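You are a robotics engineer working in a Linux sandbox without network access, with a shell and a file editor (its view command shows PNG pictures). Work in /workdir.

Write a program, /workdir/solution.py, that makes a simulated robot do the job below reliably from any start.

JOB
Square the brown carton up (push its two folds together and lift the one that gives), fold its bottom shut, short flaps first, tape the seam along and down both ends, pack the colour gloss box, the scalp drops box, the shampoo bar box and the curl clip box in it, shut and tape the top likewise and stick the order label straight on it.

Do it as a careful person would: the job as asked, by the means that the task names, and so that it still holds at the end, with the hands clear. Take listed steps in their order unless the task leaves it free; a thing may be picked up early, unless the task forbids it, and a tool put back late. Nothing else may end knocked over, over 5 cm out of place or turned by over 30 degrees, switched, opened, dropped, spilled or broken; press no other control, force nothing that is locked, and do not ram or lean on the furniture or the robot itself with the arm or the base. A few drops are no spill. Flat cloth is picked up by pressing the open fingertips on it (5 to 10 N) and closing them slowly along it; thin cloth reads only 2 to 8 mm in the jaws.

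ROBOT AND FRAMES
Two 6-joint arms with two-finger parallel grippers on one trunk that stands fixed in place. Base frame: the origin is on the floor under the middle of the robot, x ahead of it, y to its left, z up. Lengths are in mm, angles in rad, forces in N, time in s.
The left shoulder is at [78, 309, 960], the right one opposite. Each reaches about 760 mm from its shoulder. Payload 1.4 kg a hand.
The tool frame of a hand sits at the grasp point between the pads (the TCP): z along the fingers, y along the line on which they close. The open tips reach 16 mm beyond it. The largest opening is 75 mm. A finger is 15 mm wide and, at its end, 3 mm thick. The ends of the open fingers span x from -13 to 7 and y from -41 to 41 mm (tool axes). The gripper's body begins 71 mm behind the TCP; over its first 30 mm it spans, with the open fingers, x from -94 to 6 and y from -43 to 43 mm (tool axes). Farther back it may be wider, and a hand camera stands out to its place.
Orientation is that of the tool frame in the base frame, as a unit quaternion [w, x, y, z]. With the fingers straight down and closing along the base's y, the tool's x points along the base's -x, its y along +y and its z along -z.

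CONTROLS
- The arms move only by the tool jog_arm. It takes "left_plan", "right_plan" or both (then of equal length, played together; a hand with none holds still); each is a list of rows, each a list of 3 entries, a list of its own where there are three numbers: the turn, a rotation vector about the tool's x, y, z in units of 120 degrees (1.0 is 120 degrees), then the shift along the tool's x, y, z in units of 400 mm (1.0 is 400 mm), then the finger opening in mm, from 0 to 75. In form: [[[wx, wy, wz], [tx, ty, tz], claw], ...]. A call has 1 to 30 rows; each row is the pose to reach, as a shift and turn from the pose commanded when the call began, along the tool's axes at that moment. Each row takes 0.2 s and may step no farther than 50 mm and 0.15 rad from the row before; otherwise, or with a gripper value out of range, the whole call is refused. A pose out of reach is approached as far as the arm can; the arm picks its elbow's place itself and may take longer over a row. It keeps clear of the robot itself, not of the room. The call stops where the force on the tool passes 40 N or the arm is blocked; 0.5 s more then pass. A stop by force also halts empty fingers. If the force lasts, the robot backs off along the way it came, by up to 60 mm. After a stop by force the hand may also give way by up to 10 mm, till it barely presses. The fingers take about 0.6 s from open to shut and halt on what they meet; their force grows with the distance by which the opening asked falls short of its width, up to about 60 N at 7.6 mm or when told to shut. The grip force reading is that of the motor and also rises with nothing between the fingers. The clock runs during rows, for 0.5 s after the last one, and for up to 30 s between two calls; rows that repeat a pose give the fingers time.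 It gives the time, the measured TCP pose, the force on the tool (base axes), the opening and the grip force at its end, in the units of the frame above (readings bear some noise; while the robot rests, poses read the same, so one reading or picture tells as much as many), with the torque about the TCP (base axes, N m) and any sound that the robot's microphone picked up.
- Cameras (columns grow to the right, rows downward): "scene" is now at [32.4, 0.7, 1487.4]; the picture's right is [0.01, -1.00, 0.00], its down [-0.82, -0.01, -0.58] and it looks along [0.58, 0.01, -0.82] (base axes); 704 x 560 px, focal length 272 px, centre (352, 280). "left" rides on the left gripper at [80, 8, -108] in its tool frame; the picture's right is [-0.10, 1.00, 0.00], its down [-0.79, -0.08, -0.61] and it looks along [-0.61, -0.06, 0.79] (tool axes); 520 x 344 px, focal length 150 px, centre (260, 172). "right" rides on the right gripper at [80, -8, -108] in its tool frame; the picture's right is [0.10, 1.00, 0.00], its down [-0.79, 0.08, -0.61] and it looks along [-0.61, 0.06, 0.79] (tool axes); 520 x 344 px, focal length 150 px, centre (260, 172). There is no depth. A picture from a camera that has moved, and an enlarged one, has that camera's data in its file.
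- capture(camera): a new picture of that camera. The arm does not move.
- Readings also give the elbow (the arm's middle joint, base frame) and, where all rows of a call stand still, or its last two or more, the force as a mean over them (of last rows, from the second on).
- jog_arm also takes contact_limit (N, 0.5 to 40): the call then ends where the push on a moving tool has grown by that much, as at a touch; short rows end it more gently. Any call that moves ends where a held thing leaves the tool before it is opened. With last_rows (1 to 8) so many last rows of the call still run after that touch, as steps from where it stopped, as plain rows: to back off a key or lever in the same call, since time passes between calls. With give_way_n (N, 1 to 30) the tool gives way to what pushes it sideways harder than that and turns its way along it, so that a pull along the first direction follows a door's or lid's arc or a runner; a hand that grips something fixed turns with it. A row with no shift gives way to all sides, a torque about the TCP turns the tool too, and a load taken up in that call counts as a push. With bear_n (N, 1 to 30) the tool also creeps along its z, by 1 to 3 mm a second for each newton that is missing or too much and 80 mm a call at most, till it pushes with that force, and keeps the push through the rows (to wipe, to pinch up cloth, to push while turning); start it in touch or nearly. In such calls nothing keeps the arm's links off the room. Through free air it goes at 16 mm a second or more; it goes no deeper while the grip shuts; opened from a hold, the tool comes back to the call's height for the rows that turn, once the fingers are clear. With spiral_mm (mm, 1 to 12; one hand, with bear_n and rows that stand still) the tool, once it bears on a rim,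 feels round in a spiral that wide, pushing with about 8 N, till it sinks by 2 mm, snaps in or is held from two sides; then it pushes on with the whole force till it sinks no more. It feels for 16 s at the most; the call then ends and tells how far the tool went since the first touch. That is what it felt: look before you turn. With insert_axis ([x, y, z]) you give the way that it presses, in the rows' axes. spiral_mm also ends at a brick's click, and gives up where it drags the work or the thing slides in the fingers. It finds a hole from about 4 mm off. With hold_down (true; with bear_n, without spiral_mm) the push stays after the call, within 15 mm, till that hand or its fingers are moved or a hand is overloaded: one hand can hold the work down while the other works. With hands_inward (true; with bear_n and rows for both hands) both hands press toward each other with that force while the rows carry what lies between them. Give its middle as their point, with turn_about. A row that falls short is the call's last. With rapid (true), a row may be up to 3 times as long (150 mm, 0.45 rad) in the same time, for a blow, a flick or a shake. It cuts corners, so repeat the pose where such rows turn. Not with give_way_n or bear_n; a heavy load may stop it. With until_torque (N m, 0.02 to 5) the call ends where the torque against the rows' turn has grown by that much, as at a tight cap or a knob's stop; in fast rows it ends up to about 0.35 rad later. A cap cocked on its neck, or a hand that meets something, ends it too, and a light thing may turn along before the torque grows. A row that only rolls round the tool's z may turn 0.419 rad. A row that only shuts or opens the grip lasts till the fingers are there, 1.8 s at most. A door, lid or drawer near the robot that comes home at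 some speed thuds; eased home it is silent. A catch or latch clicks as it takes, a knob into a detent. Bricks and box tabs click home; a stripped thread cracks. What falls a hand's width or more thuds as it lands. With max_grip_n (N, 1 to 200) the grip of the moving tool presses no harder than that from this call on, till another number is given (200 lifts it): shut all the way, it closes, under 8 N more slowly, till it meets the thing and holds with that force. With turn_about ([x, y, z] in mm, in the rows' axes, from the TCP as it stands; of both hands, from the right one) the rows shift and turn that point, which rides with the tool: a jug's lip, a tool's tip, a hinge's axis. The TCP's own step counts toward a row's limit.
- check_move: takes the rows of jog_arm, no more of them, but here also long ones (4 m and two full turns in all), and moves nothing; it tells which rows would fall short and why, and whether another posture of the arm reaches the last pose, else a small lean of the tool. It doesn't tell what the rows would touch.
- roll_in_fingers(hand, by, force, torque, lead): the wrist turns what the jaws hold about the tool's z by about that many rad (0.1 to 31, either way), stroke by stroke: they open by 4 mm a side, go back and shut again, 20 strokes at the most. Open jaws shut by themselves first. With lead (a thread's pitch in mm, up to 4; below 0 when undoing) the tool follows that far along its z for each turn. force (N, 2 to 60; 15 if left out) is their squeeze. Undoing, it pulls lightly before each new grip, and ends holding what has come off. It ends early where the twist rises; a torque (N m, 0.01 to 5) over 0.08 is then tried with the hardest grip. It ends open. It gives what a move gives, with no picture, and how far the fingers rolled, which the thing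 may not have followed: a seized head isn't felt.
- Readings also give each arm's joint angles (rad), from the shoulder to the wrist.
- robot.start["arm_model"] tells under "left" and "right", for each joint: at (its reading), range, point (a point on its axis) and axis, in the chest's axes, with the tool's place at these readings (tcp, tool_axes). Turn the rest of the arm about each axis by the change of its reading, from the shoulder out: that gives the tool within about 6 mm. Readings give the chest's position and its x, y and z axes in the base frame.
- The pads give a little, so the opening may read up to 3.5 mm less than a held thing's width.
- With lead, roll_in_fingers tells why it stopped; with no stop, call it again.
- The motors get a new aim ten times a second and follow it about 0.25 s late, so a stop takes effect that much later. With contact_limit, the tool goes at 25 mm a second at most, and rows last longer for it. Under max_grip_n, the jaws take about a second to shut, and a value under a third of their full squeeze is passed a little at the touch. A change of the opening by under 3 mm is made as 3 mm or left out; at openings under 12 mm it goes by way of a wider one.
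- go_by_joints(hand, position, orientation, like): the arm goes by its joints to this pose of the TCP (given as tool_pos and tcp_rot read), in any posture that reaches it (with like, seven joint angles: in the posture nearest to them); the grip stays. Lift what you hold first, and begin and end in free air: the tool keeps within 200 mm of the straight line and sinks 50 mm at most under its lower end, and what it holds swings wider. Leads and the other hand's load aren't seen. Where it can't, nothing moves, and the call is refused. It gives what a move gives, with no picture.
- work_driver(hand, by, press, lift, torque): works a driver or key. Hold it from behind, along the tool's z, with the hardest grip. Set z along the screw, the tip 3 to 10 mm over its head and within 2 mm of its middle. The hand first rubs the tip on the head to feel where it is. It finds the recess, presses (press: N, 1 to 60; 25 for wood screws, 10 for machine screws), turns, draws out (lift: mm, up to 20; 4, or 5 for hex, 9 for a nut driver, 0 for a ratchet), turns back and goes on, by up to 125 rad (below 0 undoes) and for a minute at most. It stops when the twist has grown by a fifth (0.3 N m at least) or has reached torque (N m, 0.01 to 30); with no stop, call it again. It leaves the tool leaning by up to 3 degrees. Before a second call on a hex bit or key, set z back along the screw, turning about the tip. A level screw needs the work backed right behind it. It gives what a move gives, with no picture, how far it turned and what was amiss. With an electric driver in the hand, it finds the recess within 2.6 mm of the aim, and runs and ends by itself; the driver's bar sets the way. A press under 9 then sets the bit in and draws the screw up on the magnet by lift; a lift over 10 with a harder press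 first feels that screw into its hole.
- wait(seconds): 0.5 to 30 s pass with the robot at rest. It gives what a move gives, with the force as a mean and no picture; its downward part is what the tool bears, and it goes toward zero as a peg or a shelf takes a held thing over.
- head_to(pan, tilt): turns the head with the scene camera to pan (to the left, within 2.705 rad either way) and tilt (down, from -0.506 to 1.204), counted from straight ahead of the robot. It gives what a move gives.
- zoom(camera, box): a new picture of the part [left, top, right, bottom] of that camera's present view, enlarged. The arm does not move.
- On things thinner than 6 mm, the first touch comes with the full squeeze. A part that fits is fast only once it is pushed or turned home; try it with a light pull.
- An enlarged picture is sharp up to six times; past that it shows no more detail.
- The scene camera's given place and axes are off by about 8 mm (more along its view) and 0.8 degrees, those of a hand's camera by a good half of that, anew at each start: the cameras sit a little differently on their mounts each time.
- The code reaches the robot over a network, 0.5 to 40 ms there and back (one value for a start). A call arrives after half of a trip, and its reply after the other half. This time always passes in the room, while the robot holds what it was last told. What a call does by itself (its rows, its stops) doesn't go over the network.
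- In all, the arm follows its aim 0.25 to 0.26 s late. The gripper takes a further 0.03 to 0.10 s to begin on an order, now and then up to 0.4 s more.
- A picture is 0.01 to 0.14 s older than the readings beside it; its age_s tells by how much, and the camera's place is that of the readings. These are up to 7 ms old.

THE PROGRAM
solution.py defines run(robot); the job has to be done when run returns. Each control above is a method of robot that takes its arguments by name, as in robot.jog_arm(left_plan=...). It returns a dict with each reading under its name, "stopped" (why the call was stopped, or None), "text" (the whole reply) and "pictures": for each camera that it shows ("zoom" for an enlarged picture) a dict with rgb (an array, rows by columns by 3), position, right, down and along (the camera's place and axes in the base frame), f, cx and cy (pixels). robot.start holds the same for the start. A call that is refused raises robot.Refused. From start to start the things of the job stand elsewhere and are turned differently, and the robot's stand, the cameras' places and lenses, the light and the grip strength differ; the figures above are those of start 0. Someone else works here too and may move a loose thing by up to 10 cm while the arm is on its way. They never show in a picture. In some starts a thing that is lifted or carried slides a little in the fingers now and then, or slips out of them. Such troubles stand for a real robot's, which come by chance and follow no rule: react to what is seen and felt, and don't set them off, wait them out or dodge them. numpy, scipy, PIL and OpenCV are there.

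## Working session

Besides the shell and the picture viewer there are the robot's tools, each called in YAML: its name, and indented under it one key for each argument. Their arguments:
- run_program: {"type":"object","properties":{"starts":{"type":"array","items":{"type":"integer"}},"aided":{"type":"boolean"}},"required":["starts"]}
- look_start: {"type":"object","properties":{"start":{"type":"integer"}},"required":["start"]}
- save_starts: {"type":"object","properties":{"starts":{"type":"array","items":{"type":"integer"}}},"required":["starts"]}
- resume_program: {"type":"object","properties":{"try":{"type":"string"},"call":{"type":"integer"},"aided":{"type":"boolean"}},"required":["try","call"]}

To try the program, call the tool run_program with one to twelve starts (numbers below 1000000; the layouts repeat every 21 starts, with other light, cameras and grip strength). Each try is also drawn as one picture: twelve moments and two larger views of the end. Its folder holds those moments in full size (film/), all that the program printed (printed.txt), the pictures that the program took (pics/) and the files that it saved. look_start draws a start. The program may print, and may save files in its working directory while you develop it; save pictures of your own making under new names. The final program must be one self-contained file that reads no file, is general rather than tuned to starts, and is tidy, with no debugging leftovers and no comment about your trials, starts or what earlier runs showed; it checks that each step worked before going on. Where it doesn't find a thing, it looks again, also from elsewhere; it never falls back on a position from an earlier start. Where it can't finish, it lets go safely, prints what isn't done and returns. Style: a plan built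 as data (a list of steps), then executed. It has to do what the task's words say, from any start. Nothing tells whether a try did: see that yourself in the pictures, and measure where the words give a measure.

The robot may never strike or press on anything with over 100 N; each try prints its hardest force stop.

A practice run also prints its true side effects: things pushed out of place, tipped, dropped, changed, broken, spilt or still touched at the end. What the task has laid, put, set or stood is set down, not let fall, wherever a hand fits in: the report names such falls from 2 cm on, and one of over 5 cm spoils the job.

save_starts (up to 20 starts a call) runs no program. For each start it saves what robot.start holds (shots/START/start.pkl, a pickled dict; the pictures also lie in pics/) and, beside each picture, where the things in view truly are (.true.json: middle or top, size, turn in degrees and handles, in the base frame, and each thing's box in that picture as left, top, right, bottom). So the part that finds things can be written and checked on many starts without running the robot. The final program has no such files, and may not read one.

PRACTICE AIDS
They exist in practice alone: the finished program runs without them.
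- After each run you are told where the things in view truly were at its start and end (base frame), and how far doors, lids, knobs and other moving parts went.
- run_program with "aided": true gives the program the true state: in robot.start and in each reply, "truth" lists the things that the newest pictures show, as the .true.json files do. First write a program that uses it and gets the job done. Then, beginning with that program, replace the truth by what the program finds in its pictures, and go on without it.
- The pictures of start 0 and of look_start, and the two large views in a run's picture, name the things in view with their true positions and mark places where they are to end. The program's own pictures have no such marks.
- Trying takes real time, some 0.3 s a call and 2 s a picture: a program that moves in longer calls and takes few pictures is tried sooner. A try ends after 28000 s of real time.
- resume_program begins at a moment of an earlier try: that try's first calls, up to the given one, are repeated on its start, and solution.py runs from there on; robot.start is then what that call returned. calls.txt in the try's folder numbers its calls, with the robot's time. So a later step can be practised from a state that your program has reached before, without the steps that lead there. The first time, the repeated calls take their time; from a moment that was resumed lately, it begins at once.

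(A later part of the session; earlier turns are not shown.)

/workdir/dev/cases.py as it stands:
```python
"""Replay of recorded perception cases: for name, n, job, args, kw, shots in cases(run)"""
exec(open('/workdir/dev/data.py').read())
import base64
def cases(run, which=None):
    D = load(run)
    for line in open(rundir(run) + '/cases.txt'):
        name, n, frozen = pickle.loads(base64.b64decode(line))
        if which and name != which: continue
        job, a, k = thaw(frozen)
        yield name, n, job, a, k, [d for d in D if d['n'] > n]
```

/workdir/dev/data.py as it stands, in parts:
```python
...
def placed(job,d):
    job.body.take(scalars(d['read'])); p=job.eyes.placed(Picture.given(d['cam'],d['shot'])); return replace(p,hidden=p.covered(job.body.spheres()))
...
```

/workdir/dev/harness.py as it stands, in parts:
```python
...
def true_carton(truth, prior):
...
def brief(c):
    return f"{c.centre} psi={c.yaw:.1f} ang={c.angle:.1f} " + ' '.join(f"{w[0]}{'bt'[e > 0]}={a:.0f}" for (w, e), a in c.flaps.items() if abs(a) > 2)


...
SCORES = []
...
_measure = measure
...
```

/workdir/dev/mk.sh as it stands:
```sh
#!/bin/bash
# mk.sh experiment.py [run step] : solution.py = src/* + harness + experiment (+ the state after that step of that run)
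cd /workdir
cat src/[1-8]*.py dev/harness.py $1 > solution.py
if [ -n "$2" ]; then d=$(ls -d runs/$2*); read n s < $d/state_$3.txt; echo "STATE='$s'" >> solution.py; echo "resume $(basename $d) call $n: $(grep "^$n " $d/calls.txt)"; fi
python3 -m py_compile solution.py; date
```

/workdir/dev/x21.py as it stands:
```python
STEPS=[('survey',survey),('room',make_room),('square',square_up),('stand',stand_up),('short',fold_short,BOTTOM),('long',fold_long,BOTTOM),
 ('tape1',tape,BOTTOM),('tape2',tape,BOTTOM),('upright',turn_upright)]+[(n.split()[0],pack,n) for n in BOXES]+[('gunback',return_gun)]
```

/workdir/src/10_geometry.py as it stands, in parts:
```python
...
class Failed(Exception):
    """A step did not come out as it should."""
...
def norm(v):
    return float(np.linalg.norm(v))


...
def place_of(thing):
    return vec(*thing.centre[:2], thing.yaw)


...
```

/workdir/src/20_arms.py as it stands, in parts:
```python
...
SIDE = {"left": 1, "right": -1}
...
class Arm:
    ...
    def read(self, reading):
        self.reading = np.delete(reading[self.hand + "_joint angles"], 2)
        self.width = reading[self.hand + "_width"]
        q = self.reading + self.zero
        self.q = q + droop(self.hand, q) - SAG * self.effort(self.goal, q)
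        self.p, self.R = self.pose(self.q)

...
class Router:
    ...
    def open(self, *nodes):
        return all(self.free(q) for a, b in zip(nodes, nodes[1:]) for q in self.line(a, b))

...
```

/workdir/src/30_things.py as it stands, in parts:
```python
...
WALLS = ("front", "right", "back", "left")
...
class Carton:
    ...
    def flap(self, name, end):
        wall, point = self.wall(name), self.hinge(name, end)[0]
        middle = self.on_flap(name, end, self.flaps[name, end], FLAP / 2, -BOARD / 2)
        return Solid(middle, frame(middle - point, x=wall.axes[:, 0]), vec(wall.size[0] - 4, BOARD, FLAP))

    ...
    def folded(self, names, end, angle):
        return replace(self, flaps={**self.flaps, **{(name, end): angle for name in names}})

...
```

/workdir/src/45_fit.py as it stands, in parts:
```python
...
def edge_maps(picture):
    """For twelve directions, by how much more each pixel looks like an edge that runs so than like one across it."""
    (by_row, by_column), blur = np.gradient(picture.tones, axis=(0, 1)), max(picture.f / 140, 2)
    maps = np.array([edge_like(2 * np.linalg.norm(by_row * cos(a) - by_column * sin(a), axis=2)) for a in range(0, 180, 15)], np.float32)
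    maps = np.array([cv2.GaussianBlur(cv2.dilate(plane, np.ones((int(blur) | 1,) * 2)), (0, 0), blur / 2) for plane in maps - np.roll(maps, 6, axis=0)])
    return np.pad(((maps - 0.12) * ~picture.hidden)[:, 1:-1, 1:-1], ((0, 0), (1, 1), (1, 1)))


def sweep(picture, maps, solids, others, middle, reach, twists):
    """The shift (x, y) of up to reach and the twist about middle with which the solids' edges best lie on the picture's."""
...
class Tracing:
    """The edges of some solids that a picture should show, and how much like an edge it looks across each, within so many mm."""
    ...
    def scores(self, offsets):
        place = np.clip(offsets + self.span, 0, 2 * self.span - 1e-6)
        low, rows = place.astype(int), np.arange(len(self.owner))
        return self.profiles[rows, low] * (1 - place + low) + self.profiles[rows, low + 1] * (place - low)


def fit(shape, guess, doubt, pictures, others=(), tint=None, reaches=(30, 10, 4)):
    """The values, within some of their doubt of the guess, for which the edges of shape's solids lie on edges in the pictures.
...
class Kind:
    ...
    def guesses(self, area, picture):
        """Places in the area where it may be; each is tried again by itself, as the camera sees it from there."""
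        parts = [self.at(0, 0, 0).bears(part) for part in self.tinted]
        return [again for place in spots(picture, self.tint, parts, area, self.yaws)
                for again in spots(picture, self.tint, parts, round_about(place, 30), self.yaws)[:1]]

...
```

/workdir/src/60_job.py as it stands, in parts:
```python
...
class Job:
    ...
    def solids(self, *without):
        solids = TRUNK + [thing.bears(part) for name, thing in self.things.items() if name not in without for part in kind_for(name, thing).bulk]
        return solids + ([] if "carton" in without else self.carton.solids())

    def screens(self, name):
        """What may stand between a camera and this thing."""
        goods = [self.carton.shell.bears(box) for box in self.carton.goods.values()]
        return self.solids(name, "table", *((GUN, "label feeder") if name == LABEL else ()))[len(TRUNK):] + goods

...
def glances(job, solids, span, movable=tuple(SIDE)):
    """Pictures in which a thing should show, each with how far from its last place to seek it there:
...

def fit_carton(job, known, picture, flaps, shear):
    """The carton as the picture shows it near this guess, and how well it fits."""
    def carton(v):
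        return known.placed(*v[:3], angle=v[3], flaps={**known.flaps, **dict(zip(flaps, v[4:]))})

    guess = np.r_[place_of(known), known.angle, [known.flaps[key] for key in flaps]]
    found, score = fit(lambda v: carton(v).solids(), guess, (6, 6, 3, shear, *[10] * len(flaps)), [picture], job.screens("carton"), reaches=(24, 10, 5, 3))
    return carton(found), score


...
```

```bash
cd /workdir && python3 - <<'EOF'
s=open('src/60_job.py').read()
a=s.index('def fit_carton')
s=s[:a]+'''def scan_flap(job, carton, picture, key):
    """The carton with this flap at the angle at which its own edges lie best on the picture's."""
    others = [solid for solid in carton.solids() if norm(solid.centre - carton.flap(*key).centre) > 1] + job.screens("carton")

    def support(angle):
        tracing = Tracing(picture, [carton.folded(key[:1], key[1], angle).flap(*key)], others, None, 12)
        return (tracing.scores(np.zeros(len(tracing.owner))) - 0.4).sum() - abs(angle - carton.flaps[key]) / 12

    return carton.folded(key[:1], key[1], max(range(-20, 93, 2), key=support))


def fit_carton(job, known, picture, flaps, shear):
    """The carton as the picture shows it near this guess, and how well it fits."""
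    def fitted(guess, doubt):
        def carton(v):
            return guess.placed(*v[:3], angle=v[3], flaps={**guess.flaps, **dict(zip(flaps, v[4:]))})

        values = np.r_[place_of(guess), guess.angle, [guess.flaps[key] for key in flaps]]
        found, score = fit(lambda v: carton(v).solids(), values, (5, 5, 3, shear, *[doubt] * len(flaps)), [picture], job.screens("carton"), reaches=(14, 6, 3))
        return carton(found), score

    carton, score = fitted(known, 0)
    for key in 2 * list(flaps):
        carton = scan_flap(job, carton, picture, key)
    return fitted(carton, 3) if flaps else (carton, score)


def measure(job, *guesses, flaps=(), shear=0.0, movable=tuple(SIDE)):
    """Look at the carton and note how it stands: as known, or as one of these guesses. These flaps may have moved, and its squareness by about shear."""
    for picture, reach in glances(job, job.carton.solids(), 600, movable):
        maps, twists = edge_maps(picture), range(-reach // 4, reach // 4 + 1, 4)
        moved = [guess.placed(*place_of(guess) + sweep(picture, maps, guess.solids(), job.screens("carton"), guess.centre, reach, twists))
                 for guess in (job.carton, *guesses)]
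        carton, score = max((fit_carton(job, guess, picture, flaps, shear) for guess in (job.carton, *moved)), key=lambda pair: pair[1])
        if score > 0.39:
            job.carton = carton
            return carton
    raise Failed("the carton is not as it should be")


'''
open('src/60_job.py','w').write(s)
EOF
dev/mk.sh dev/x21.py
cat > /tmp/t6.py <<'EOF'
exec(open('/workdir/dev/cases.py').read())
for run in sys.argv[1:]:
  for name,n,job,a,k,shots in cases(run,'measure'):
    if not k.get('flaps'): continue
    d=shots[0]; pic=placed(job,d)
    if d['cam']!='scene' : continue
    M.glances=lambda *a:[(pic,120)]
    tc=true_carton(d['truth'],job.carton)[0]; was=job.carton; M.SCORES.clear(); t0=time.process_time()
    try: c=M._measure(job,flaps=[(w,k['flaps'][0][1]) for w in WALLS],shear=2)
    except Failed: c=was
    print(run,d['n'],brief(tc),'\n       guess',brief(was)[22:],'\n               ',brief(c),M.SCORES,round(time.process_time()-t0,1))
EOF
OMP_NUM_THREADS=1 python3 /tmp/t6.py 065 066 068 070
```

```text
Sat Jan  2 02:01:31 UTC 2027
065 209 [ 431.3 -104.   864. ] psi=104.9 ang=87.5 rb=86 lb=86 
       guess  psi=104.5 ang=88.1 rb=86 lb=86 
                [ 427.8 -103.1  864. ] psi=104.6 ang=88.2 rb=86 lb=74 [0.53, 0.53] 7.0
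065 228 [ 352.5 -113.   864. ] psi=87.6 ang=89.5 fb=20 rb=86 bb=9 lb=85 
       guess  psi=104.7 ang=88.2 fb=56 rb=86 bb=56 lb=86 
                [ 348.6 -112.4  864. ] psi=87.4 ang=89.9 fb=21 rb=85 bb=8 lb=82 [0.28, 0.58] 7.5
065 229 [ 352.5 -113.   864. ] psi=87.6 ang=89.5 fb=20 rb=86 bb=9 lb=85 
       guess  psi=87.7 ang=87.2 fb=40 rb=86 bb=48 lb=86 
                [ 348.8 -112.2  864. ] psi=87.4 ang=89.9 fb=20 rb=85 bb=8 lb=83 [0.39, 0.58] 7.0
066 208 [ 436.5 -105.   864. ] psi=103.7 ang=87.4 rb=94 lb=94 
       guess  psi=104.3 ang=88.2 rb=89 lb=89 
                [ 431.7 -103.9  864. ] psi=103.4 ang=88.0 rb=93 bb=-3 lb=64 [0.52, 0.53] 6.2
066 227 [ 355.2 -119.   864. ] psi=91.2 ang=87.9 fb=22 rb=88 bb=8 lb=93 
       guess  psi=103.5 ang=88.2 fb=56 rb=89 bb=56 lb=89 
                [ 331.3 -117.9  864. ] psi=91.2 ang=88.1 fb=59 rb=88 bb=-9 lb=88 [0.31, 0.43] 6.7
068 209 [ 432.3 -105.7  864. ] psi=104.3 ang=87.7 rb=90 lb=85 
       guess  psi=104.3 ang=88.2 rb=86 lb=86 
                [ 427.6 -104.7  864. ] psi=104.0 ang=88.4 rb=88 bb=38 lb=74 [0.55, 0.55] 6.6
068 228 [489.  -87.8 864. ] psi=94.1 ang=87.4 rb=89 bb=39 lb=85 
       guess  psi=103.9 ang=88.1 fb=56 rb=86 bb=56 lb=86 
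                [483. -86. 864.] psi=94.1 ang=87.9 rb=86 bb=37 lb=77 [0.29, 0.58] 6.6
070 224 [ 429.5 -104.5  864. ] psi=103.9 ang=87.4 rb=90 lb=87 
       guess  psi=104.3 ang=88.2 rb=89 lb=89 
                [ 425.3 -103.4  864. ] psi=103.4 ang=88.2 rb=90 bb=38 lb=75 [0.55, 0.55] 6.9
070 252 [ 360.5 -109.5  864. ] psi=87.2 ang=88.7 fb=28 rb=90 bb=9 lb=86 
       guess  psi=103.4 ang=88.1 fb=54 rb=89 bb=54 lb=89 
                [ 347.8 -108.5  864. ] psi=90.5 ang=85.6 fb=70 rb=89 lb=92 [0.36, 0.41] 6.2
```

```bash
cd /workdir && wc -l src/*.py dev/*.py && cat src/72_flaps.py
```

```text
   187 src/10_geometry.py
   447 src/20_arms.py
    94 src/30_things.py
   208 src/40_eyes.py
   241 src/45_fit.py
   220 src/60_job.py
    71 src/62_survey.py
   226 src/64_carry.py
   276 src/70_carton.py
    93 src/72_flaps.py
    85 src/74_tape.py
    33 src/76_pack.py
    54 dev/cal.py
    35 dev/cal2.py
    61 dev/cal3.py
    27 dev/cal4.py
    35 dev/cal5.py
    28 dev/cal6.py
    55 dev/cal7.py
    10 dev/cases.py
   318 dev/core.py
    26 dev/cset.py
    54 dev/data.py
    50 dev/design.py
    17 dev/e1.py
    21 dev/e10.py
    16 dev/e11.py
    24 dev/e12.py
    24 dev/e13.py
    20 dev/e13b.py
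    29 dev/e14.py
    14 dev/e2.py
    23 dev/e3.py
    28 dev/e4.py
    23 dev/e5.py
    29 dev/e6.py
    24 dev/e7.py
    20 dev/e8.py
    34 dev/e9.py
    56 dev/fake.py
    34 dev/fit.py
   204 dev/harness.py
    33 dev/ik.py
     2 dev/imp.py
    23 dev/kin.py
    24 dev/lay.py
    25 dev/layouts.py
   138 dev/lib0.py
     8 dev/mont.py
    21 dev/reach.py
    24 dev/reach2.py
    22 dev/replay.py
    25 dev/vis.py
     1 dev/x0.py
     3 dev/x1.py
    18 dev/x10.py
    24 dev/x11.py
    10 dev/x12.py
    24 dev/x13.py
    38 dev/x14.py
    22 dev/x15.py
     3 dev/x16.py
    11 dev/x17.py
    29 dev/x18.py
    31 dev/x19.py
    23 dev/x2.py
     4 dev/x20.py
     2 dev/x21.py
    24 dev/x22.py
    27 dev/x3.py
     3 dev/x4.py
     3 dev/x5.py
    14 dev/x6.py
     3 dev/x7.py
    23 dev/x8.py
    42 dev/x9.py
  4301 total
# ---------------------------------------------------------------- folding flaps

def pressing(carton, key, angle, R, push, radius=55, aside=0):
    """The fingertips on a flap's outer face at this angle; a push under 0 is a gap of so many mm."""
    point = carton.on_flap(*key, angle, radius)
    return touching(point + aside * carton.wall(key[0]).axes[:, 0], point - carton.on_flap(*key, angle, radius, 1), R, push)


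def bending(carton, key, angle, R, **where):
    """The fingertips bend a flap from where it rests to this angle, with the force that its crease takes."""
    full = 7.0 if key[0] in LONG else 5.0
    return pressing(carton, key, angle, R, full * np.clip((angle - carton.flaps[key]) / 14, 0, 1), **where)


def flap_angles(job, names, end, *guesses):
    """Measure these flaps, which may also stand at any of these angles; the head cannot tell a short flap's angle finely."""
    carton = job.carton
    shapes = [replace(carton, flaps={**carton.flaps, **{(name, end): angle for name, angle in zip(names, angles) if angle is not None}})
              for angles in product((None, *guesses), repeat=len(names))]
    carton = measure(job, *shapes[1:], flaps=[(name, end) for name in LONG], shear=2)
    return [carton.flaps[name, end] for name in names]


def plan_pair(job, end, angles):
    """Which hand takes which of these flaps and with what tool axes; and the ease."""
    carton, plans = job.carton, []
    for names in (list(angles), list(angles)[::-1]):
        names = dict(zip(SIDE, names))
        if carton.wall(names["left"]).centre[1] > carton.wall(names["right"]).centre[1] - 90:
            stages = [{h: max(carton.flaps[name, end], min(stage, angles[name])) for h, name in names.items()} for stage in (0, 45, 90, 138)]
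            among = [job.solids("carton") + replace(carton, flaps={**carton.flaps, **{(names[h], end): a for h, a in stage.items()}}).solids()
                     for stage in stages]
            R, ease = job.aim(lambda h, axes: [(pressing(carton, (names[h], end), stage[h], axes, 0 if k else -22), among[k]) for k, stage in enumerate(stages)],
                              dict.fromkeys(SIDE, downward(60)))
            plans.append(((names, R), ease))
    return max(plans, key=lambda plan: plan[1])


def fold_pair(job, end, angles):
    """Fold two facing flaps to these angles at once, one with each hand, so that their pushes balance; and hold them till the creases have set."""
    body, carton = job.body, job.carton
    names, R = feasible(plan_pair(job, end, angles), "fold the flaps")
    keys, last = {h: (names[h], end) for h in SIDE}, max(angles.values())
    stages = [*np.arange(min(carton.flaps[key] for key in keys.values()), last, 9), last, last]
    course = {h: np.clip(stages, carton.flaps[keys[h]], angles[names[h]]) for h in SIDE}
    job.travel(exact=1, **{h: pressing(carton, keys[h], course[h][0], R[h], -22) for h in SIDE})
    body.move(**{h: pressing(carton, keys[h], course[h][0], R[h], -7) for h in SIDE}, exact=2, tag='near')
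    body.trace({h: [bending(carton, keys[h], angle, R[h]) for angle in course[h][1:]] for h in SIDE}, step=5)
    body.wait(5)
    body.move(**{h: [pressing(carton, keys[h], share * course[h][-1], R[h], 0) for share in np.linspace(1, 0.5, 6)] for h in SIDE}, step=10)
    body.move(**{h: pressing(carton, keys[h], 0.45 * course[h][-1], R[h], -14) for h in SIDE}, step=10)
    for name, angle in angles.items():
        job.carton = job.carton.folded([name], end, 0.6 * angle)


def fold_short(job, end):
    """A flap springs back by two fifths, so the short ones are bent well past shut: else the long ones would catch on their corners."""
    if end == BOTTOM:
        stand_up(job)
    fold_pair(job, end, dict.fromkeys(SHORT, 148))
    if min(flap_angles(job, SHORT, end, 0)) < 60:
        raise Failed("the short flaps do not stay down")


def fold_long(job, end):
    measure(job, shear=2)
    fold_pair(job, end, dict.fromkeys(LONG, 90))
    if min(flap_angles(job, LONG, end, 15)) < 38:
        raise Failed("the long flaps do not fold")


def on_seam(carton, along, above=0.0, aside=0.0):
    """A point on the upper end of the standing carton, so far from its middle toward the robot's left and away from it."""
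    d = seam_way(carton)
    return carton.centre + along * d + aside * np.cross(d, EZ) + ((HEIGHT + BOARD) / 2 + above) * EZ


def hold_shut(job, end, force=14):
    """Press the long flaps down with the left hand's fingers astride the seam, and keep them so."""
    body, carton = job.body, job.carton
    shut = carton.folded(WALLS, end, 90)
    among = job.solids("carton") + shut.solids()
    R = feasible(job.aim(lambda _, axes: [(tip_at(on_seam(carton, 65, above), axes, 44), among) for above in (0, 60)],
                         {"left": astride(np.cross(seam_way(carton), EZ))}), "hold the flaps")["left"]
    job.travel(exact=1, left=tip_at(on_seam(carton, 65, 62), R, 50))
    body.move(left=[tip_at(on_seam(carton, 65, above), R, grip, -share * force * EZ) for above, grip, share in ((38, 50, 0), (15, 44, 0.7), (1, 40, 1))],
              step=6, hold=2, tag='shut')
    job.carton = shut
    if body.left.tip[2] - on_seam(carton, 65)[2] > 12:
        raise Failed("the long flaps do not shut")
    measure(job, shear=1, movable=())
```

```bash
cd /workdir && cat src/20_arms.py
```

```text
# ---------------------------------------------------------------- the arms

SIDE = {"left": 1, "right": -1}
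OTHER = {"left": "right", "right": "left"}
DOWN = np.diag([-1.0, 1.0, -1.0])
LOW = vec(-2.583, -1.536, 0.30, -1.536, 0.035, -2.059)
HIGH = vec(3.019, 2.059, 3.054, 1.536, 3.107, 2.059)
STIFFNESS = vec(80, 80, 80, 10, 10, 10)
FRICTION = np.radians([0.42, 1.3, 1.3, 1.4, 1.0, 0.7])
SAG = np.radians([0.04, 0.06, 0.06, 0.5, 0.9, 0.9])
UPPER_ARM, FOREARM, FOREARM_RISE = 264.0, np.hypot(245, 60), np.arctan2(60, 245)
TIP = 16.0
OPEN = 75.0


def shoulder_of(hand):
    return vec(60, 300 * SIDE[hand], 960)


def inverse(hand, p, R):
    """Joint angles for a tool pose; beyond reach the elbow's angle comes out under its limit."""
    s = SIDE[hand]
    z = R[:, 2]
    w = p - 166.3 * z - 44 * R[:, 0] - shoulder_of(hand)
    yaw = np.arctan2(w[1], w[0])
    out, across = vec(np.cos(yaw), np.sin(yaw), 0), vec(-np.sin(yaw), np.cos(yaw), 0)
    pitch = np.arctan2(-z[2], z @ out)
    r, h = np.hypot(w[0], w[1]) - 20 - 74 * np.cos(pitch), w[2] + 74 * np.sin(pitch)
    span = np.hypot(r, h)
    shoulder = np.arctan2(r, h) - np.arccos(np.clip((UPPER_ARM**2 + span**2 - FOREARM**2) / (2 * UPPER_ARM * span), -1, 1))
    fore = FOREARM_RISE - np.arctan2(h - UPPER_ARM * np.cos(shoulder), r - UPPER_ARM * np.sin(shoulder))
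    elbow = fore - shoulder + np.pi / 2 - max(0.0, span - UPPER_ARM - FOREARM) / 100
    x0 = -np.sin(pitch) * out - np.cos(pitch) * EZ
    roll = np.arctan2(-R[:, 1] @ x0, R[:, 0] @ x0)
    return vec(-s * yaw, shoulder, elbow, pitch - fore, np.pi / 2 + s * np.arcsin(np.clip(z @ across, -1, 1)), -s * roll)


def turn_about(axis, angle):
    R, i, j = np.eye(3), (axis + 1) % 3, (axis + 2) % 3
    R[i, i] = R[j, j] = np.cos(angle)
    R[j, i] = np.sin(angle)
    R[i, j] = -R[j, i]
    return R


def chain(hand, q):
    """Tool position and axes, and a point on and the direction of each joint's axis."""
    s = SIDE[hand]
    R0 = turn_about(2, -s * q[0])
    R1 = R0 @ turn_about(1, q[1])
    R2 = R1 @ turn_about(1, q[2] - np.pi / 2)
    R3 = R2 @ turn_about(1, q[3])
    R4 = R3 @ turn_about(2, s * (q[4] - np.pi / 2))
    R5 = R4 @ turn_about(0, -s * q[5])
    base = shoulder_of(hand)
    shoulder = base + 20 * R0[:, 0]
    elbow = shoulder + UPPER_ARM * R1[:, 2]
    wrist = elbow + R2 @ vec(245, 0, 60)
    hub = wrist + 74 * R3[:, 0]
    tcp = hub + R5 @ vec(166.3, 0, -44)
    axes = np.array([-s * EZ, R0[:, 1], R0[:, 1], R0[:, 1], s * R3[:, 2], -s * R4[:, 0]])
    return tcp, np.column_stack([-R5[:, 2], R5[:, 1], R5[:, 0]]), np.array([base, shoulder, elbow, wrist, hub, hub]), axes


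def jacobian(hand, q):
    tcp, _, points, axes = chain(hand, q)
    return np.vstack([np.cross(axes, tcp - points).T / 1000, axes.T])


def droop(hand, q):
    """How far the gears, behind the readings, give way to the arm's own weight."""
    tcp, R, points, axes = chain(hand, q)
    centres = [*(points[1:4] + points[2:5]) / 2, tcp + R @ vec(-40, 0, -110)]
    torque = np.zeros(6)
    for centre, weight, joints in zip(centres, (12.8, 9.8, 4.4, 7.4), (2, 3, 4, 6)):
        torque[:joints] += (axes * np.cross((centre - points) / 1000, -weight * EZ)).sum(1)[:joints]
    return SAG * torque


@dataclass
class Way:
    """A waypoint: TCP position, tool axes, opening, and the force and torque to exert there. None keeps the last."""
    p: np.ndarray = None
    R: np.ndarray = None
    grip: float = None
    force: np.ndarray = None
    torque: np.ndarray = None

    def after(self, last):
        return replace(last, **{k: v for k, v in vars(self).items() if v is not None})

    def toward(self, other, f):
        R = self.R @ Rotation.from_rotvec(rotvec(self.R.T @ other.R) * f).as_matrix()
        return Way(self.p + f * (other.p - self.p), R, other.grip,
                   self.force + f * (other.force - self.force), self.torque + f * (other.torque - self.torque))

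    def moved(self, shift, force=None):
        return replace(self, p=self.p + shift, force=self.force if force is None else force)

    @property
    def tip(self):
        return self.p + TIP * self.R[:, 2]


def tip_at(point, R, grip=0.0, force=ZERO):
    return Way(point - TIP * R[:, 2], R, grip, force, np.cross(TIP * R[:, 2], force) / 1000)


def touching(point, way, R, push=0.0):
    """The shut fingertips' foremost corner on a face, pushing this way into it; a push under 0 is a gap of so many mm."""
    corner = vec(-2.5, 0, 0) + vec(6.5, 3, 0) * np.clip(5 * way @ R, -1, 1)
    return tip_at(point - R @ corner - max(-push, 0) * way, R, force=max(push, 0) * way)


@dataclass
class Load:
    """What a hand holds, in tool axes: its weight, its centre of mass and spheres that wrap it."""
    weight: float = 0.0
    centre: np.ndarray = field(default_factory=lambda: ZERO)
    spheres: np.ndarray = field(default_factory=lambda: np.empty((0, 4)))


@lru_cache(maxsize=None)
def hand_spheres(hand, grip):
    """Spheres that wrap the fingers (from the tips on), the gripper and its camera, in tool axes."""
    finger = [(-3, 2, 11, 6), (-3, 3, 0, 8), (-5, 5, -15, 10), (-6, 7, -34, 12), (-24, 7, -38, 11), (-8, 11, -56, 15), (-34, 11, -58, 15), (-60, 9, -63, 12)]
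    fingers = [(x, s * (grip / 2 + y), z, r) for x, y, z, r in finger for s in (1, -1)]
    body = [(x, y, -88, 22) for x in (-76, -44, -12) for y in (-26, 0, 26)]
    motor = [(-44, 0, -125, 36), (-44, 0, -166, 40)]
    camera = [(80, 8 * SIDE[hand], -108, 20), (52, 4 * SIDE[hand], -112, 14), (22, 0, -112, 16)]
    return np.array(fingers + body + motor + camera, float)


class Arm:
    """One arm's true state, and what its soft joints must be told to get where they should be.

    Apart from what they sag, its true joint angles lie by zero off their readings, and the whole arm by shift off its drawing.
    """

    def __init__(self, hand, reading):
        self.hand, self.zero, self.shift = hand, np.zeros(6), ZERO
        self.band = np.array([-FRICTION, FRICTION])
        self.sense = np.zeros(6, int)
        self.load = Load()
        self.goal = Way(None, DOWN, OPEN, ZERO, ZERO)
        self.read(reading)
        self.command = self.reading.copy()
        self.goal = replace(self.goal, p=self.p, R=self.R)

    def read(self, reading):
        self.reading = np.delete(reading[self.hand + "_joint angles"], 2)
        self.width = reading[self.hand + "_width"]
        q = self.reading + self.zero
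        self.q = q + droop(self.hand, q) - SAG * self.effort(self.goal, q)
        self.p, self.R = self.pose(self.q)

    def pose(self, q):
        p, R = chain(self.hand, q)[:2]
        return p + self.shift, R

    def solve(self, way):
        return inverse(self.hand, way.p - self.shift, way.R)

    def within(self, q, room):
        return np.clip(q, LOW + self.zero + room, HIGH + self.zero - room)

    def margin(self, way):
        """How far the joint nearest to a limit is from it at this waypoint."""
        q = self.solve(way) - self.zero
        return float(min((q - LOW).min(), (HIGH - q).min()))

    @property
    def tip(self):
        return self.p + TIP * self.R[:, 2]

    @property
    def tool(self):
        return Solid(self.p, self.R, ZERO)

    def spheres(self, q, grip, loaded=True):
        tcp, R, (_, shoulder, elbow, wrist, _, _), _ = chain(self.hand, q)
        local = np.vstack([hand_spheres(self.hand, round(grip)), (self.load if loaded else Load()).spheres])
        links = [(*(wrist + f * (elbow - wrist)), 48) for f in (0, 0.25, 0.5, 0.75, 1)] + [(*(elbow + shoulder) / 2, 50)]
        return np.vstack([np.column_stack([tcp + local[:, :3] @ R.T, local[:, 3]]), links]) + np.r_[self.shift, 0]

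    def spheres_at(self, way):
        return self.spheres(self.solve(way), way.grip)

    def effort(self, way, q):
        """The joints' torques that bear the load and exert the force wanted."""
        up = self.load.weight * EZ
        return jacobian(self.hand, q).T @ np.r_[way.force + up, way.torque + np.cross(way.R @ self.load.centre / 1000, up)]

    def lead(self, way, q):
        """By how much a command must differ from the true joint angles, were there no friction."""
        return self.effort(way, q) * (1 / STIFFNESS + SAG) - droop(self.hand, q) - self.zero

    def commands(self, ways):
        """Joint commands that lead the waypoints by what friction and force take."""
        at, out = self.q.copy(), []
        for way in ways:
            q = self.solve(way)
            moves = np.abs(q - at) > 0.0015
            self.sense = np.where(moves, np.sign(q - at), self.sense).astype(int)
            at = np.where(moves, q, at)
            friction = np.where(self.sense > 0, self.band[1], np.where(self.sense < 0, self.band[0], 0))
            out.append(np.clip(at + friction + self.lead(way, q), LOW + 0.015, HIGH - 0.015))
        return out

    def learn(self, before):
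        """After a move through free air: take the lag of each joint that slid as its friction."""
        lag = self.command - self.q - self.lead(self.goal, self.q)
        short = (self.solve(self.goal) - self.q) * self.sense > 0
        for j, sense in enumerate(self.sense):
            if sense and (short[j] or abs(self.q[j] - before[j]) > 0.003):
                self.band[int(sense > 0), j] = sense * np.clip(sense * lag[j], 0, 2.2 * FRICTION[j])

    def miss(self):
        return norm(self.p - self.goal.p), np.degrees(norm(rotvec(self.R.T @ self.goal.R)))


def apart(a, b):
    """The gap between two sets of spheres."""
    return float((np.linalg.norm(a[:, None, :3] - b[None, :, :3], axis=2) - a[:, None, 3] - b[None, :, 3]).min())


class Router:
    """Finds a way through free air for one arm, in joint space."""
    STRIDE = 0.06

    def __init__(self, arm, goal, solids, other=None):
        self.arm, self.solids, self.other = arm, solids, other
        self.clear = 28.0
        self.grips = {arm.goal.grip, goal.grip}
        self.start, self.end = arm.solve(arm.goal), arm.solve(goal)
        self.ends = [(s[:, :3], self.gaps(s)) for s in map(self.spheres, (self.start, self.end))]

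    def spheres(self, q):
        return np.vstack([self.arm.spheres(q, grip) for grip in self.grips])

    def gaps(self, spheres):
        gap = gaps(spheres, self.solids)
        if self.other is not None:
            between = np.linalg.norm(spheres[:, None, :3] - self.other[None, :, :3], axis=2) - self.other[None, :, 3]
            gap = np.minimum(gap, between.min(1) - spheres[:, 3])
        return gap

    def free(self, q):
        """Clear of everything; near either end of the way, by as little as the end itself is."""
        spheres = self.spheres(q)
        need = np.min([gap - 4 + 0.15 * np.linalg.norm(spheres[:, :3] - at, axis=1) for at, gap in self.ends], 0)
        return bool((self.gaps(spheres) >= np.minimum(need, self.clear)).all())

    def line(self, a, b):
        n = int(np.abs(b - a).max() / self.STRIDE) + 1
        return [a + (b - a) * k / n for k in range(1, n + 1)]

    def open(self, *nodes):
        return all(self.free(q) for a, b in zip(nodes, nodes[1:]) for q in self.line(a, b))

    def retreats(self, q):
        """Postures that lie a clear stretch up or back from this one."""
        p, R = self.arm.pose(q)
        shifts = [d * r for r in (50, 110, 180) for d in (EZ, -R[:, 2], unit(EZ - R[:, 2]))]
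        postures = (self.arm.within(self.arm.solve(Way(p + shift, R)), 0.1) for shift in shifts)
        return [q] + [r for r in postures if self.open(q, r)]

    def nodes(self):
        if self.open(self.start, self.end):
            return [self.start, self.end]
        firsts, lasts = self.retreats(self.start), self.retreats(self.end)

        def length(vias):
            return np.abs(np.diff([self.start, *vias, self.end], axis=0)).max(1).sum()

        for vias in sorted(product(firsts, lasts), key=length)[:40]:
            if self.open(*vias):
                return [self.start, *vias, self.end]
        rng = np.random.default_rng(0)
        for spread in np.linspace(0.2, 1.0, 250):
            a, b = firsts[rng.integers(len(firsts))], lasts[rng.integers(len(lasts))]
            via = self.arm.within(a + rng.random() * (b - a) + spread * rng.normal(size=6) * vec(0.7, 0.6, 0.6, 0.8, 0.6, 0.4), 0.1)
            if self.free(via) and self.open(a, via, b):
                return [self.start, a, via, b, self.end]
        return None

    def path(self):
        nodes = self.nodes()
        if nodes is None:
            self.clear = 10.0
            nodes = self.nodes()
        return nodes and [q for a, b in zip(nodes, nodes[1:]) if norm(b - a) > 1e-6 for q in self.line(a, b)] + [self.end]


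class Body:
    """Moves the two arms."""

    def __init__(self, robot):
        self.robot = robot
        self.last = robot.start
        self.arms = {hand: Arm(hand, self.last) for hand in SIDE}
        self.left, self.right = self.arms["left"], self.arms["right"]

    def take(self, reply):
        self.last = reply
        for arm in self.arms.values():
            arm.read(reply)
        return reply

    def spheres(self):
        return np.vstack([arm.spheres(arm.q, arm.width, loaded=False) for arm in self.arms.values()])

    def wait(self, seconds):
        self.take(self.robot.wait(seconds=seconds))

    def play(self, rows, **options):
        """Send joint commands with openings, cut up to suit the limits of a row and of a call."""
        def told(h, q):
            return chain(h, q)[:2]

        poses = {h: [told(h, self.arms[h].command) + (None, self.arms[h].command)] for h in rows}
        for row in zip(*rows.values()):
            parts = 1
            for h, (q, _) in zip(rows, row):
                (p, R), (p0, R0) = told(h, q), poses[h][-1][:2]
                parts = max(parts, int(norm(p - p0) / 46) + 1, int(norm(rotvec(R0.T @ R)) / 0.14) + 1)
            for h, (q, grip) in zip(rows, row):
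                poses[h] += [told(h, part) + (grip, part) for part in np.linspace(poses[h][-1][3], q, parts + 1)[1:]]
        done, total = 0, len(poses[next(iter(rows))]) - 1
        while done < total:
            end = done + 1
            while end < min(done + 30, total) and all(np.trace(ps[done][1].T @ ps[end + 1][1]) > -0.5 for ps in poses.values()):
                end += 1
            plans = {}
            for h, ps in poses.items():
                p0, R0 = ps[done][:2]
                plans[h + "_plan"] = [[(rotvec(R0.T @ R) / np.radians(120)).tolist(), (R0.T @ (p - p0) / 400).tolist(), float(grip)]
                                      for p, R, grip, _ in ps[done + 1:end + 1]]
            stopped = self.take(self.robot.jog_arm(**plans, **options))["stopped"]
            for h, ps in poses.items():
                self.arms[h].command = self.arms[h].reading.copy() if stopped else ps[end][3]
            if stopped:
                return False
            done = end
        return True

    def move(self, left=None, right=None, step=35, turn=7, hold=0, exact=0, **options):
        """Straight from waypoint to waypoint, by at most step and turn a row; with exact, set right at the end so many times."""
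        paths = {}
        for h, ways in (("left", left), ("right", right)):
            if ways is not None:
                paths[h] = [self.arms[h].goal]
                for way in ways if isinstance(ways, list) else [ways]:
                    paths[h].append(way.after(paths[h][-1]))
        fine = {h: [] for h in paths}
        for i in range(1, max(map(len, paths.values()))):
            legs = {h: (path[min(i - 1, len(path) - 1)], path[min(i, len(path) - 1)]) for h, path in paths.items()}
            n = max(int(max(norm(b.p - a.p) / step, np.degrees(norm(rotvec(a.R.T @ b.R))) / turn, norm(b.force - a.force) / 3) - 1e-6) + 1
                    for a, b in legs.values())
            for h, (a, b) in legs.items():
                fine[h] += [a.toward(b, k / n) for k in range(1, n + 1)]
        for _ in range(exact + 1):
            before, rows = {h: self.arms[h].q.copy() for h in fine}, {}
            for h, ways in fine.items():
                ways = ways + ways[-1:] * max(hold, 2 if exact else 0)
                rows[h] = list(zip(self.arms[h].commands(ways), (way.grip for way in ways)))
                self.arms[h].goal = ways[-1]
            if not self.play(rows, **options):
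                return False
            if exact:
                for h in fine:
                    self.arms[h].learn(before[h])
            if all(off < 1.5 and turned < 0.7 for off, turned in (self.arms[h].miss() for h in fine)):
                break
            fine = {h: ways[-1:] for h, ways in fine.items()}
        return True

    def trace(self, ways, **pace):
        """Through each hand's waypoints one at a time, making up at each for what it missed the last by: for work whose force is not well known."""
        offsets = dict.fromkeys(ways, ZERO)
        for stage in zip(*ways.values()):
            if not self.move(**{h: way.moved(offsets[h]) for h, way in zip(ways, stage)}, hold=1, **pace):
                raise Failed("a hand has run into something")
            for h, way in zip(ways, stage):
                offset = offsets[h] + 0.7 * (way.p - self.arms[h].p)
                offsets[h] = offset * min(1, 20 / max(norm(offset), 1))
            log('  trace', *[f"{h[0]} {self.arms[h].tip} e={self.arms[h].p - way.p} o={offsets[h]}" for h, way in zip(ways, stage)])

    def follow(self, paths, goals, exact):
        """Along paths in joint space, all ending together."""
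        n = max(len(path) for path in paths.values()) * 2 // 3 + 1
        ways = {}
        for h, path in paths.items():
            ways[h] = [Way(*self.arms[h].pose(path[int(np.ceil(len(path) * k / n)) - 1]), goals[h].grip if 3 * k > n else None, ZERO, ZERO)
                       for k in range(1, n)] + [goals[h]]
        free = self.move(**ways, step=46, turn=8)
        for h in paths:
            self.remind(h)
        if not free or any(self.arms[h].miss()[0] > 30 for h in paths):
            raise Failed("an arm was held up on its way")
        if exact:
            self.move(**{h: Way() for h in paths}, exact=exact)

    def remind(self, hand):
        """Give the arm its command as a whole: a row that falls short leaves it aiming elsewhere."""
        q = self.arms[hand].command
        p, R = chain(hand, q)[:2]
        with suppress(self.robot.Refused):
            self.take(self.robot.go_by_joints(hand=hand, position=p.tolist(), like=np.insert(q, 2, 0).tolist(),
                                              orientation=np.roll(Rotation.from_matrix(R).as_quat(), 1).tolist()))

    def travel(self, solids, exact=0, **goals):
        """Through free air, round the solids and round each other."""
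        goals = {h: way.after(replace(self.arms[h].goal, force=ZERO, torque=ZERO)) for h, way in goals.items()}
        now = {h: arm.spheres_at(arm.goal) for h, arm in self.arms.items()}
        if len(goals) == 2:
            paths = {h: Router(self.arms[h], goals[h], solids).path() for h in goals}
            if all(paths.values()):
                spheres = [[self.arms[h].spheres(path[int(f * (len(path) - 1))], goals[h].grip) for h, path in paths.items()]
                           for f in np.linspace(0, 1, 25)]
                between = [apart(*pair) for pair in spheres]
                if min(between) >= min(35, between[0] - 2, between[-1] - 2):
                    return self.follow(paths, goals, exact)
        for order in (list(goals), list(goals)[::-1])[:len(goals)]:
            there, paths = dict(now), {}
            for h in order:
                paths[h] = Router(self.arms[h], goals[h], solids, there[OTHER[h]]).path()
                there[h] = self.arms[h].spheres_at(goals[h])
            if all(paths.values()):
                for h in order:
                    self.follow({h: paths[h]}, goals, exact)
                return None
        raise Failed("no free way for the arm")

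    def eases(self, hand, stations, snug=False):
        """How comfortably the arm takes these waypoints, each among its solids: 1 with room to spare, 0 at a limit or in touch.

        The fingertips may touch, and the rest of the fingers needs less room than the hand; in a snug place, hardly any.
        """
        arm = self.arms[hand]
        for way, _ in stations:
            yield arm.margin(way) / 0.3
        for way, solids in stations:
            gap = gaps(arm.spheres_at(way), solids)
            yield min(gap[6:16].min() / 12 + 0.8 * snug, gap[16:].min() / 25)
```

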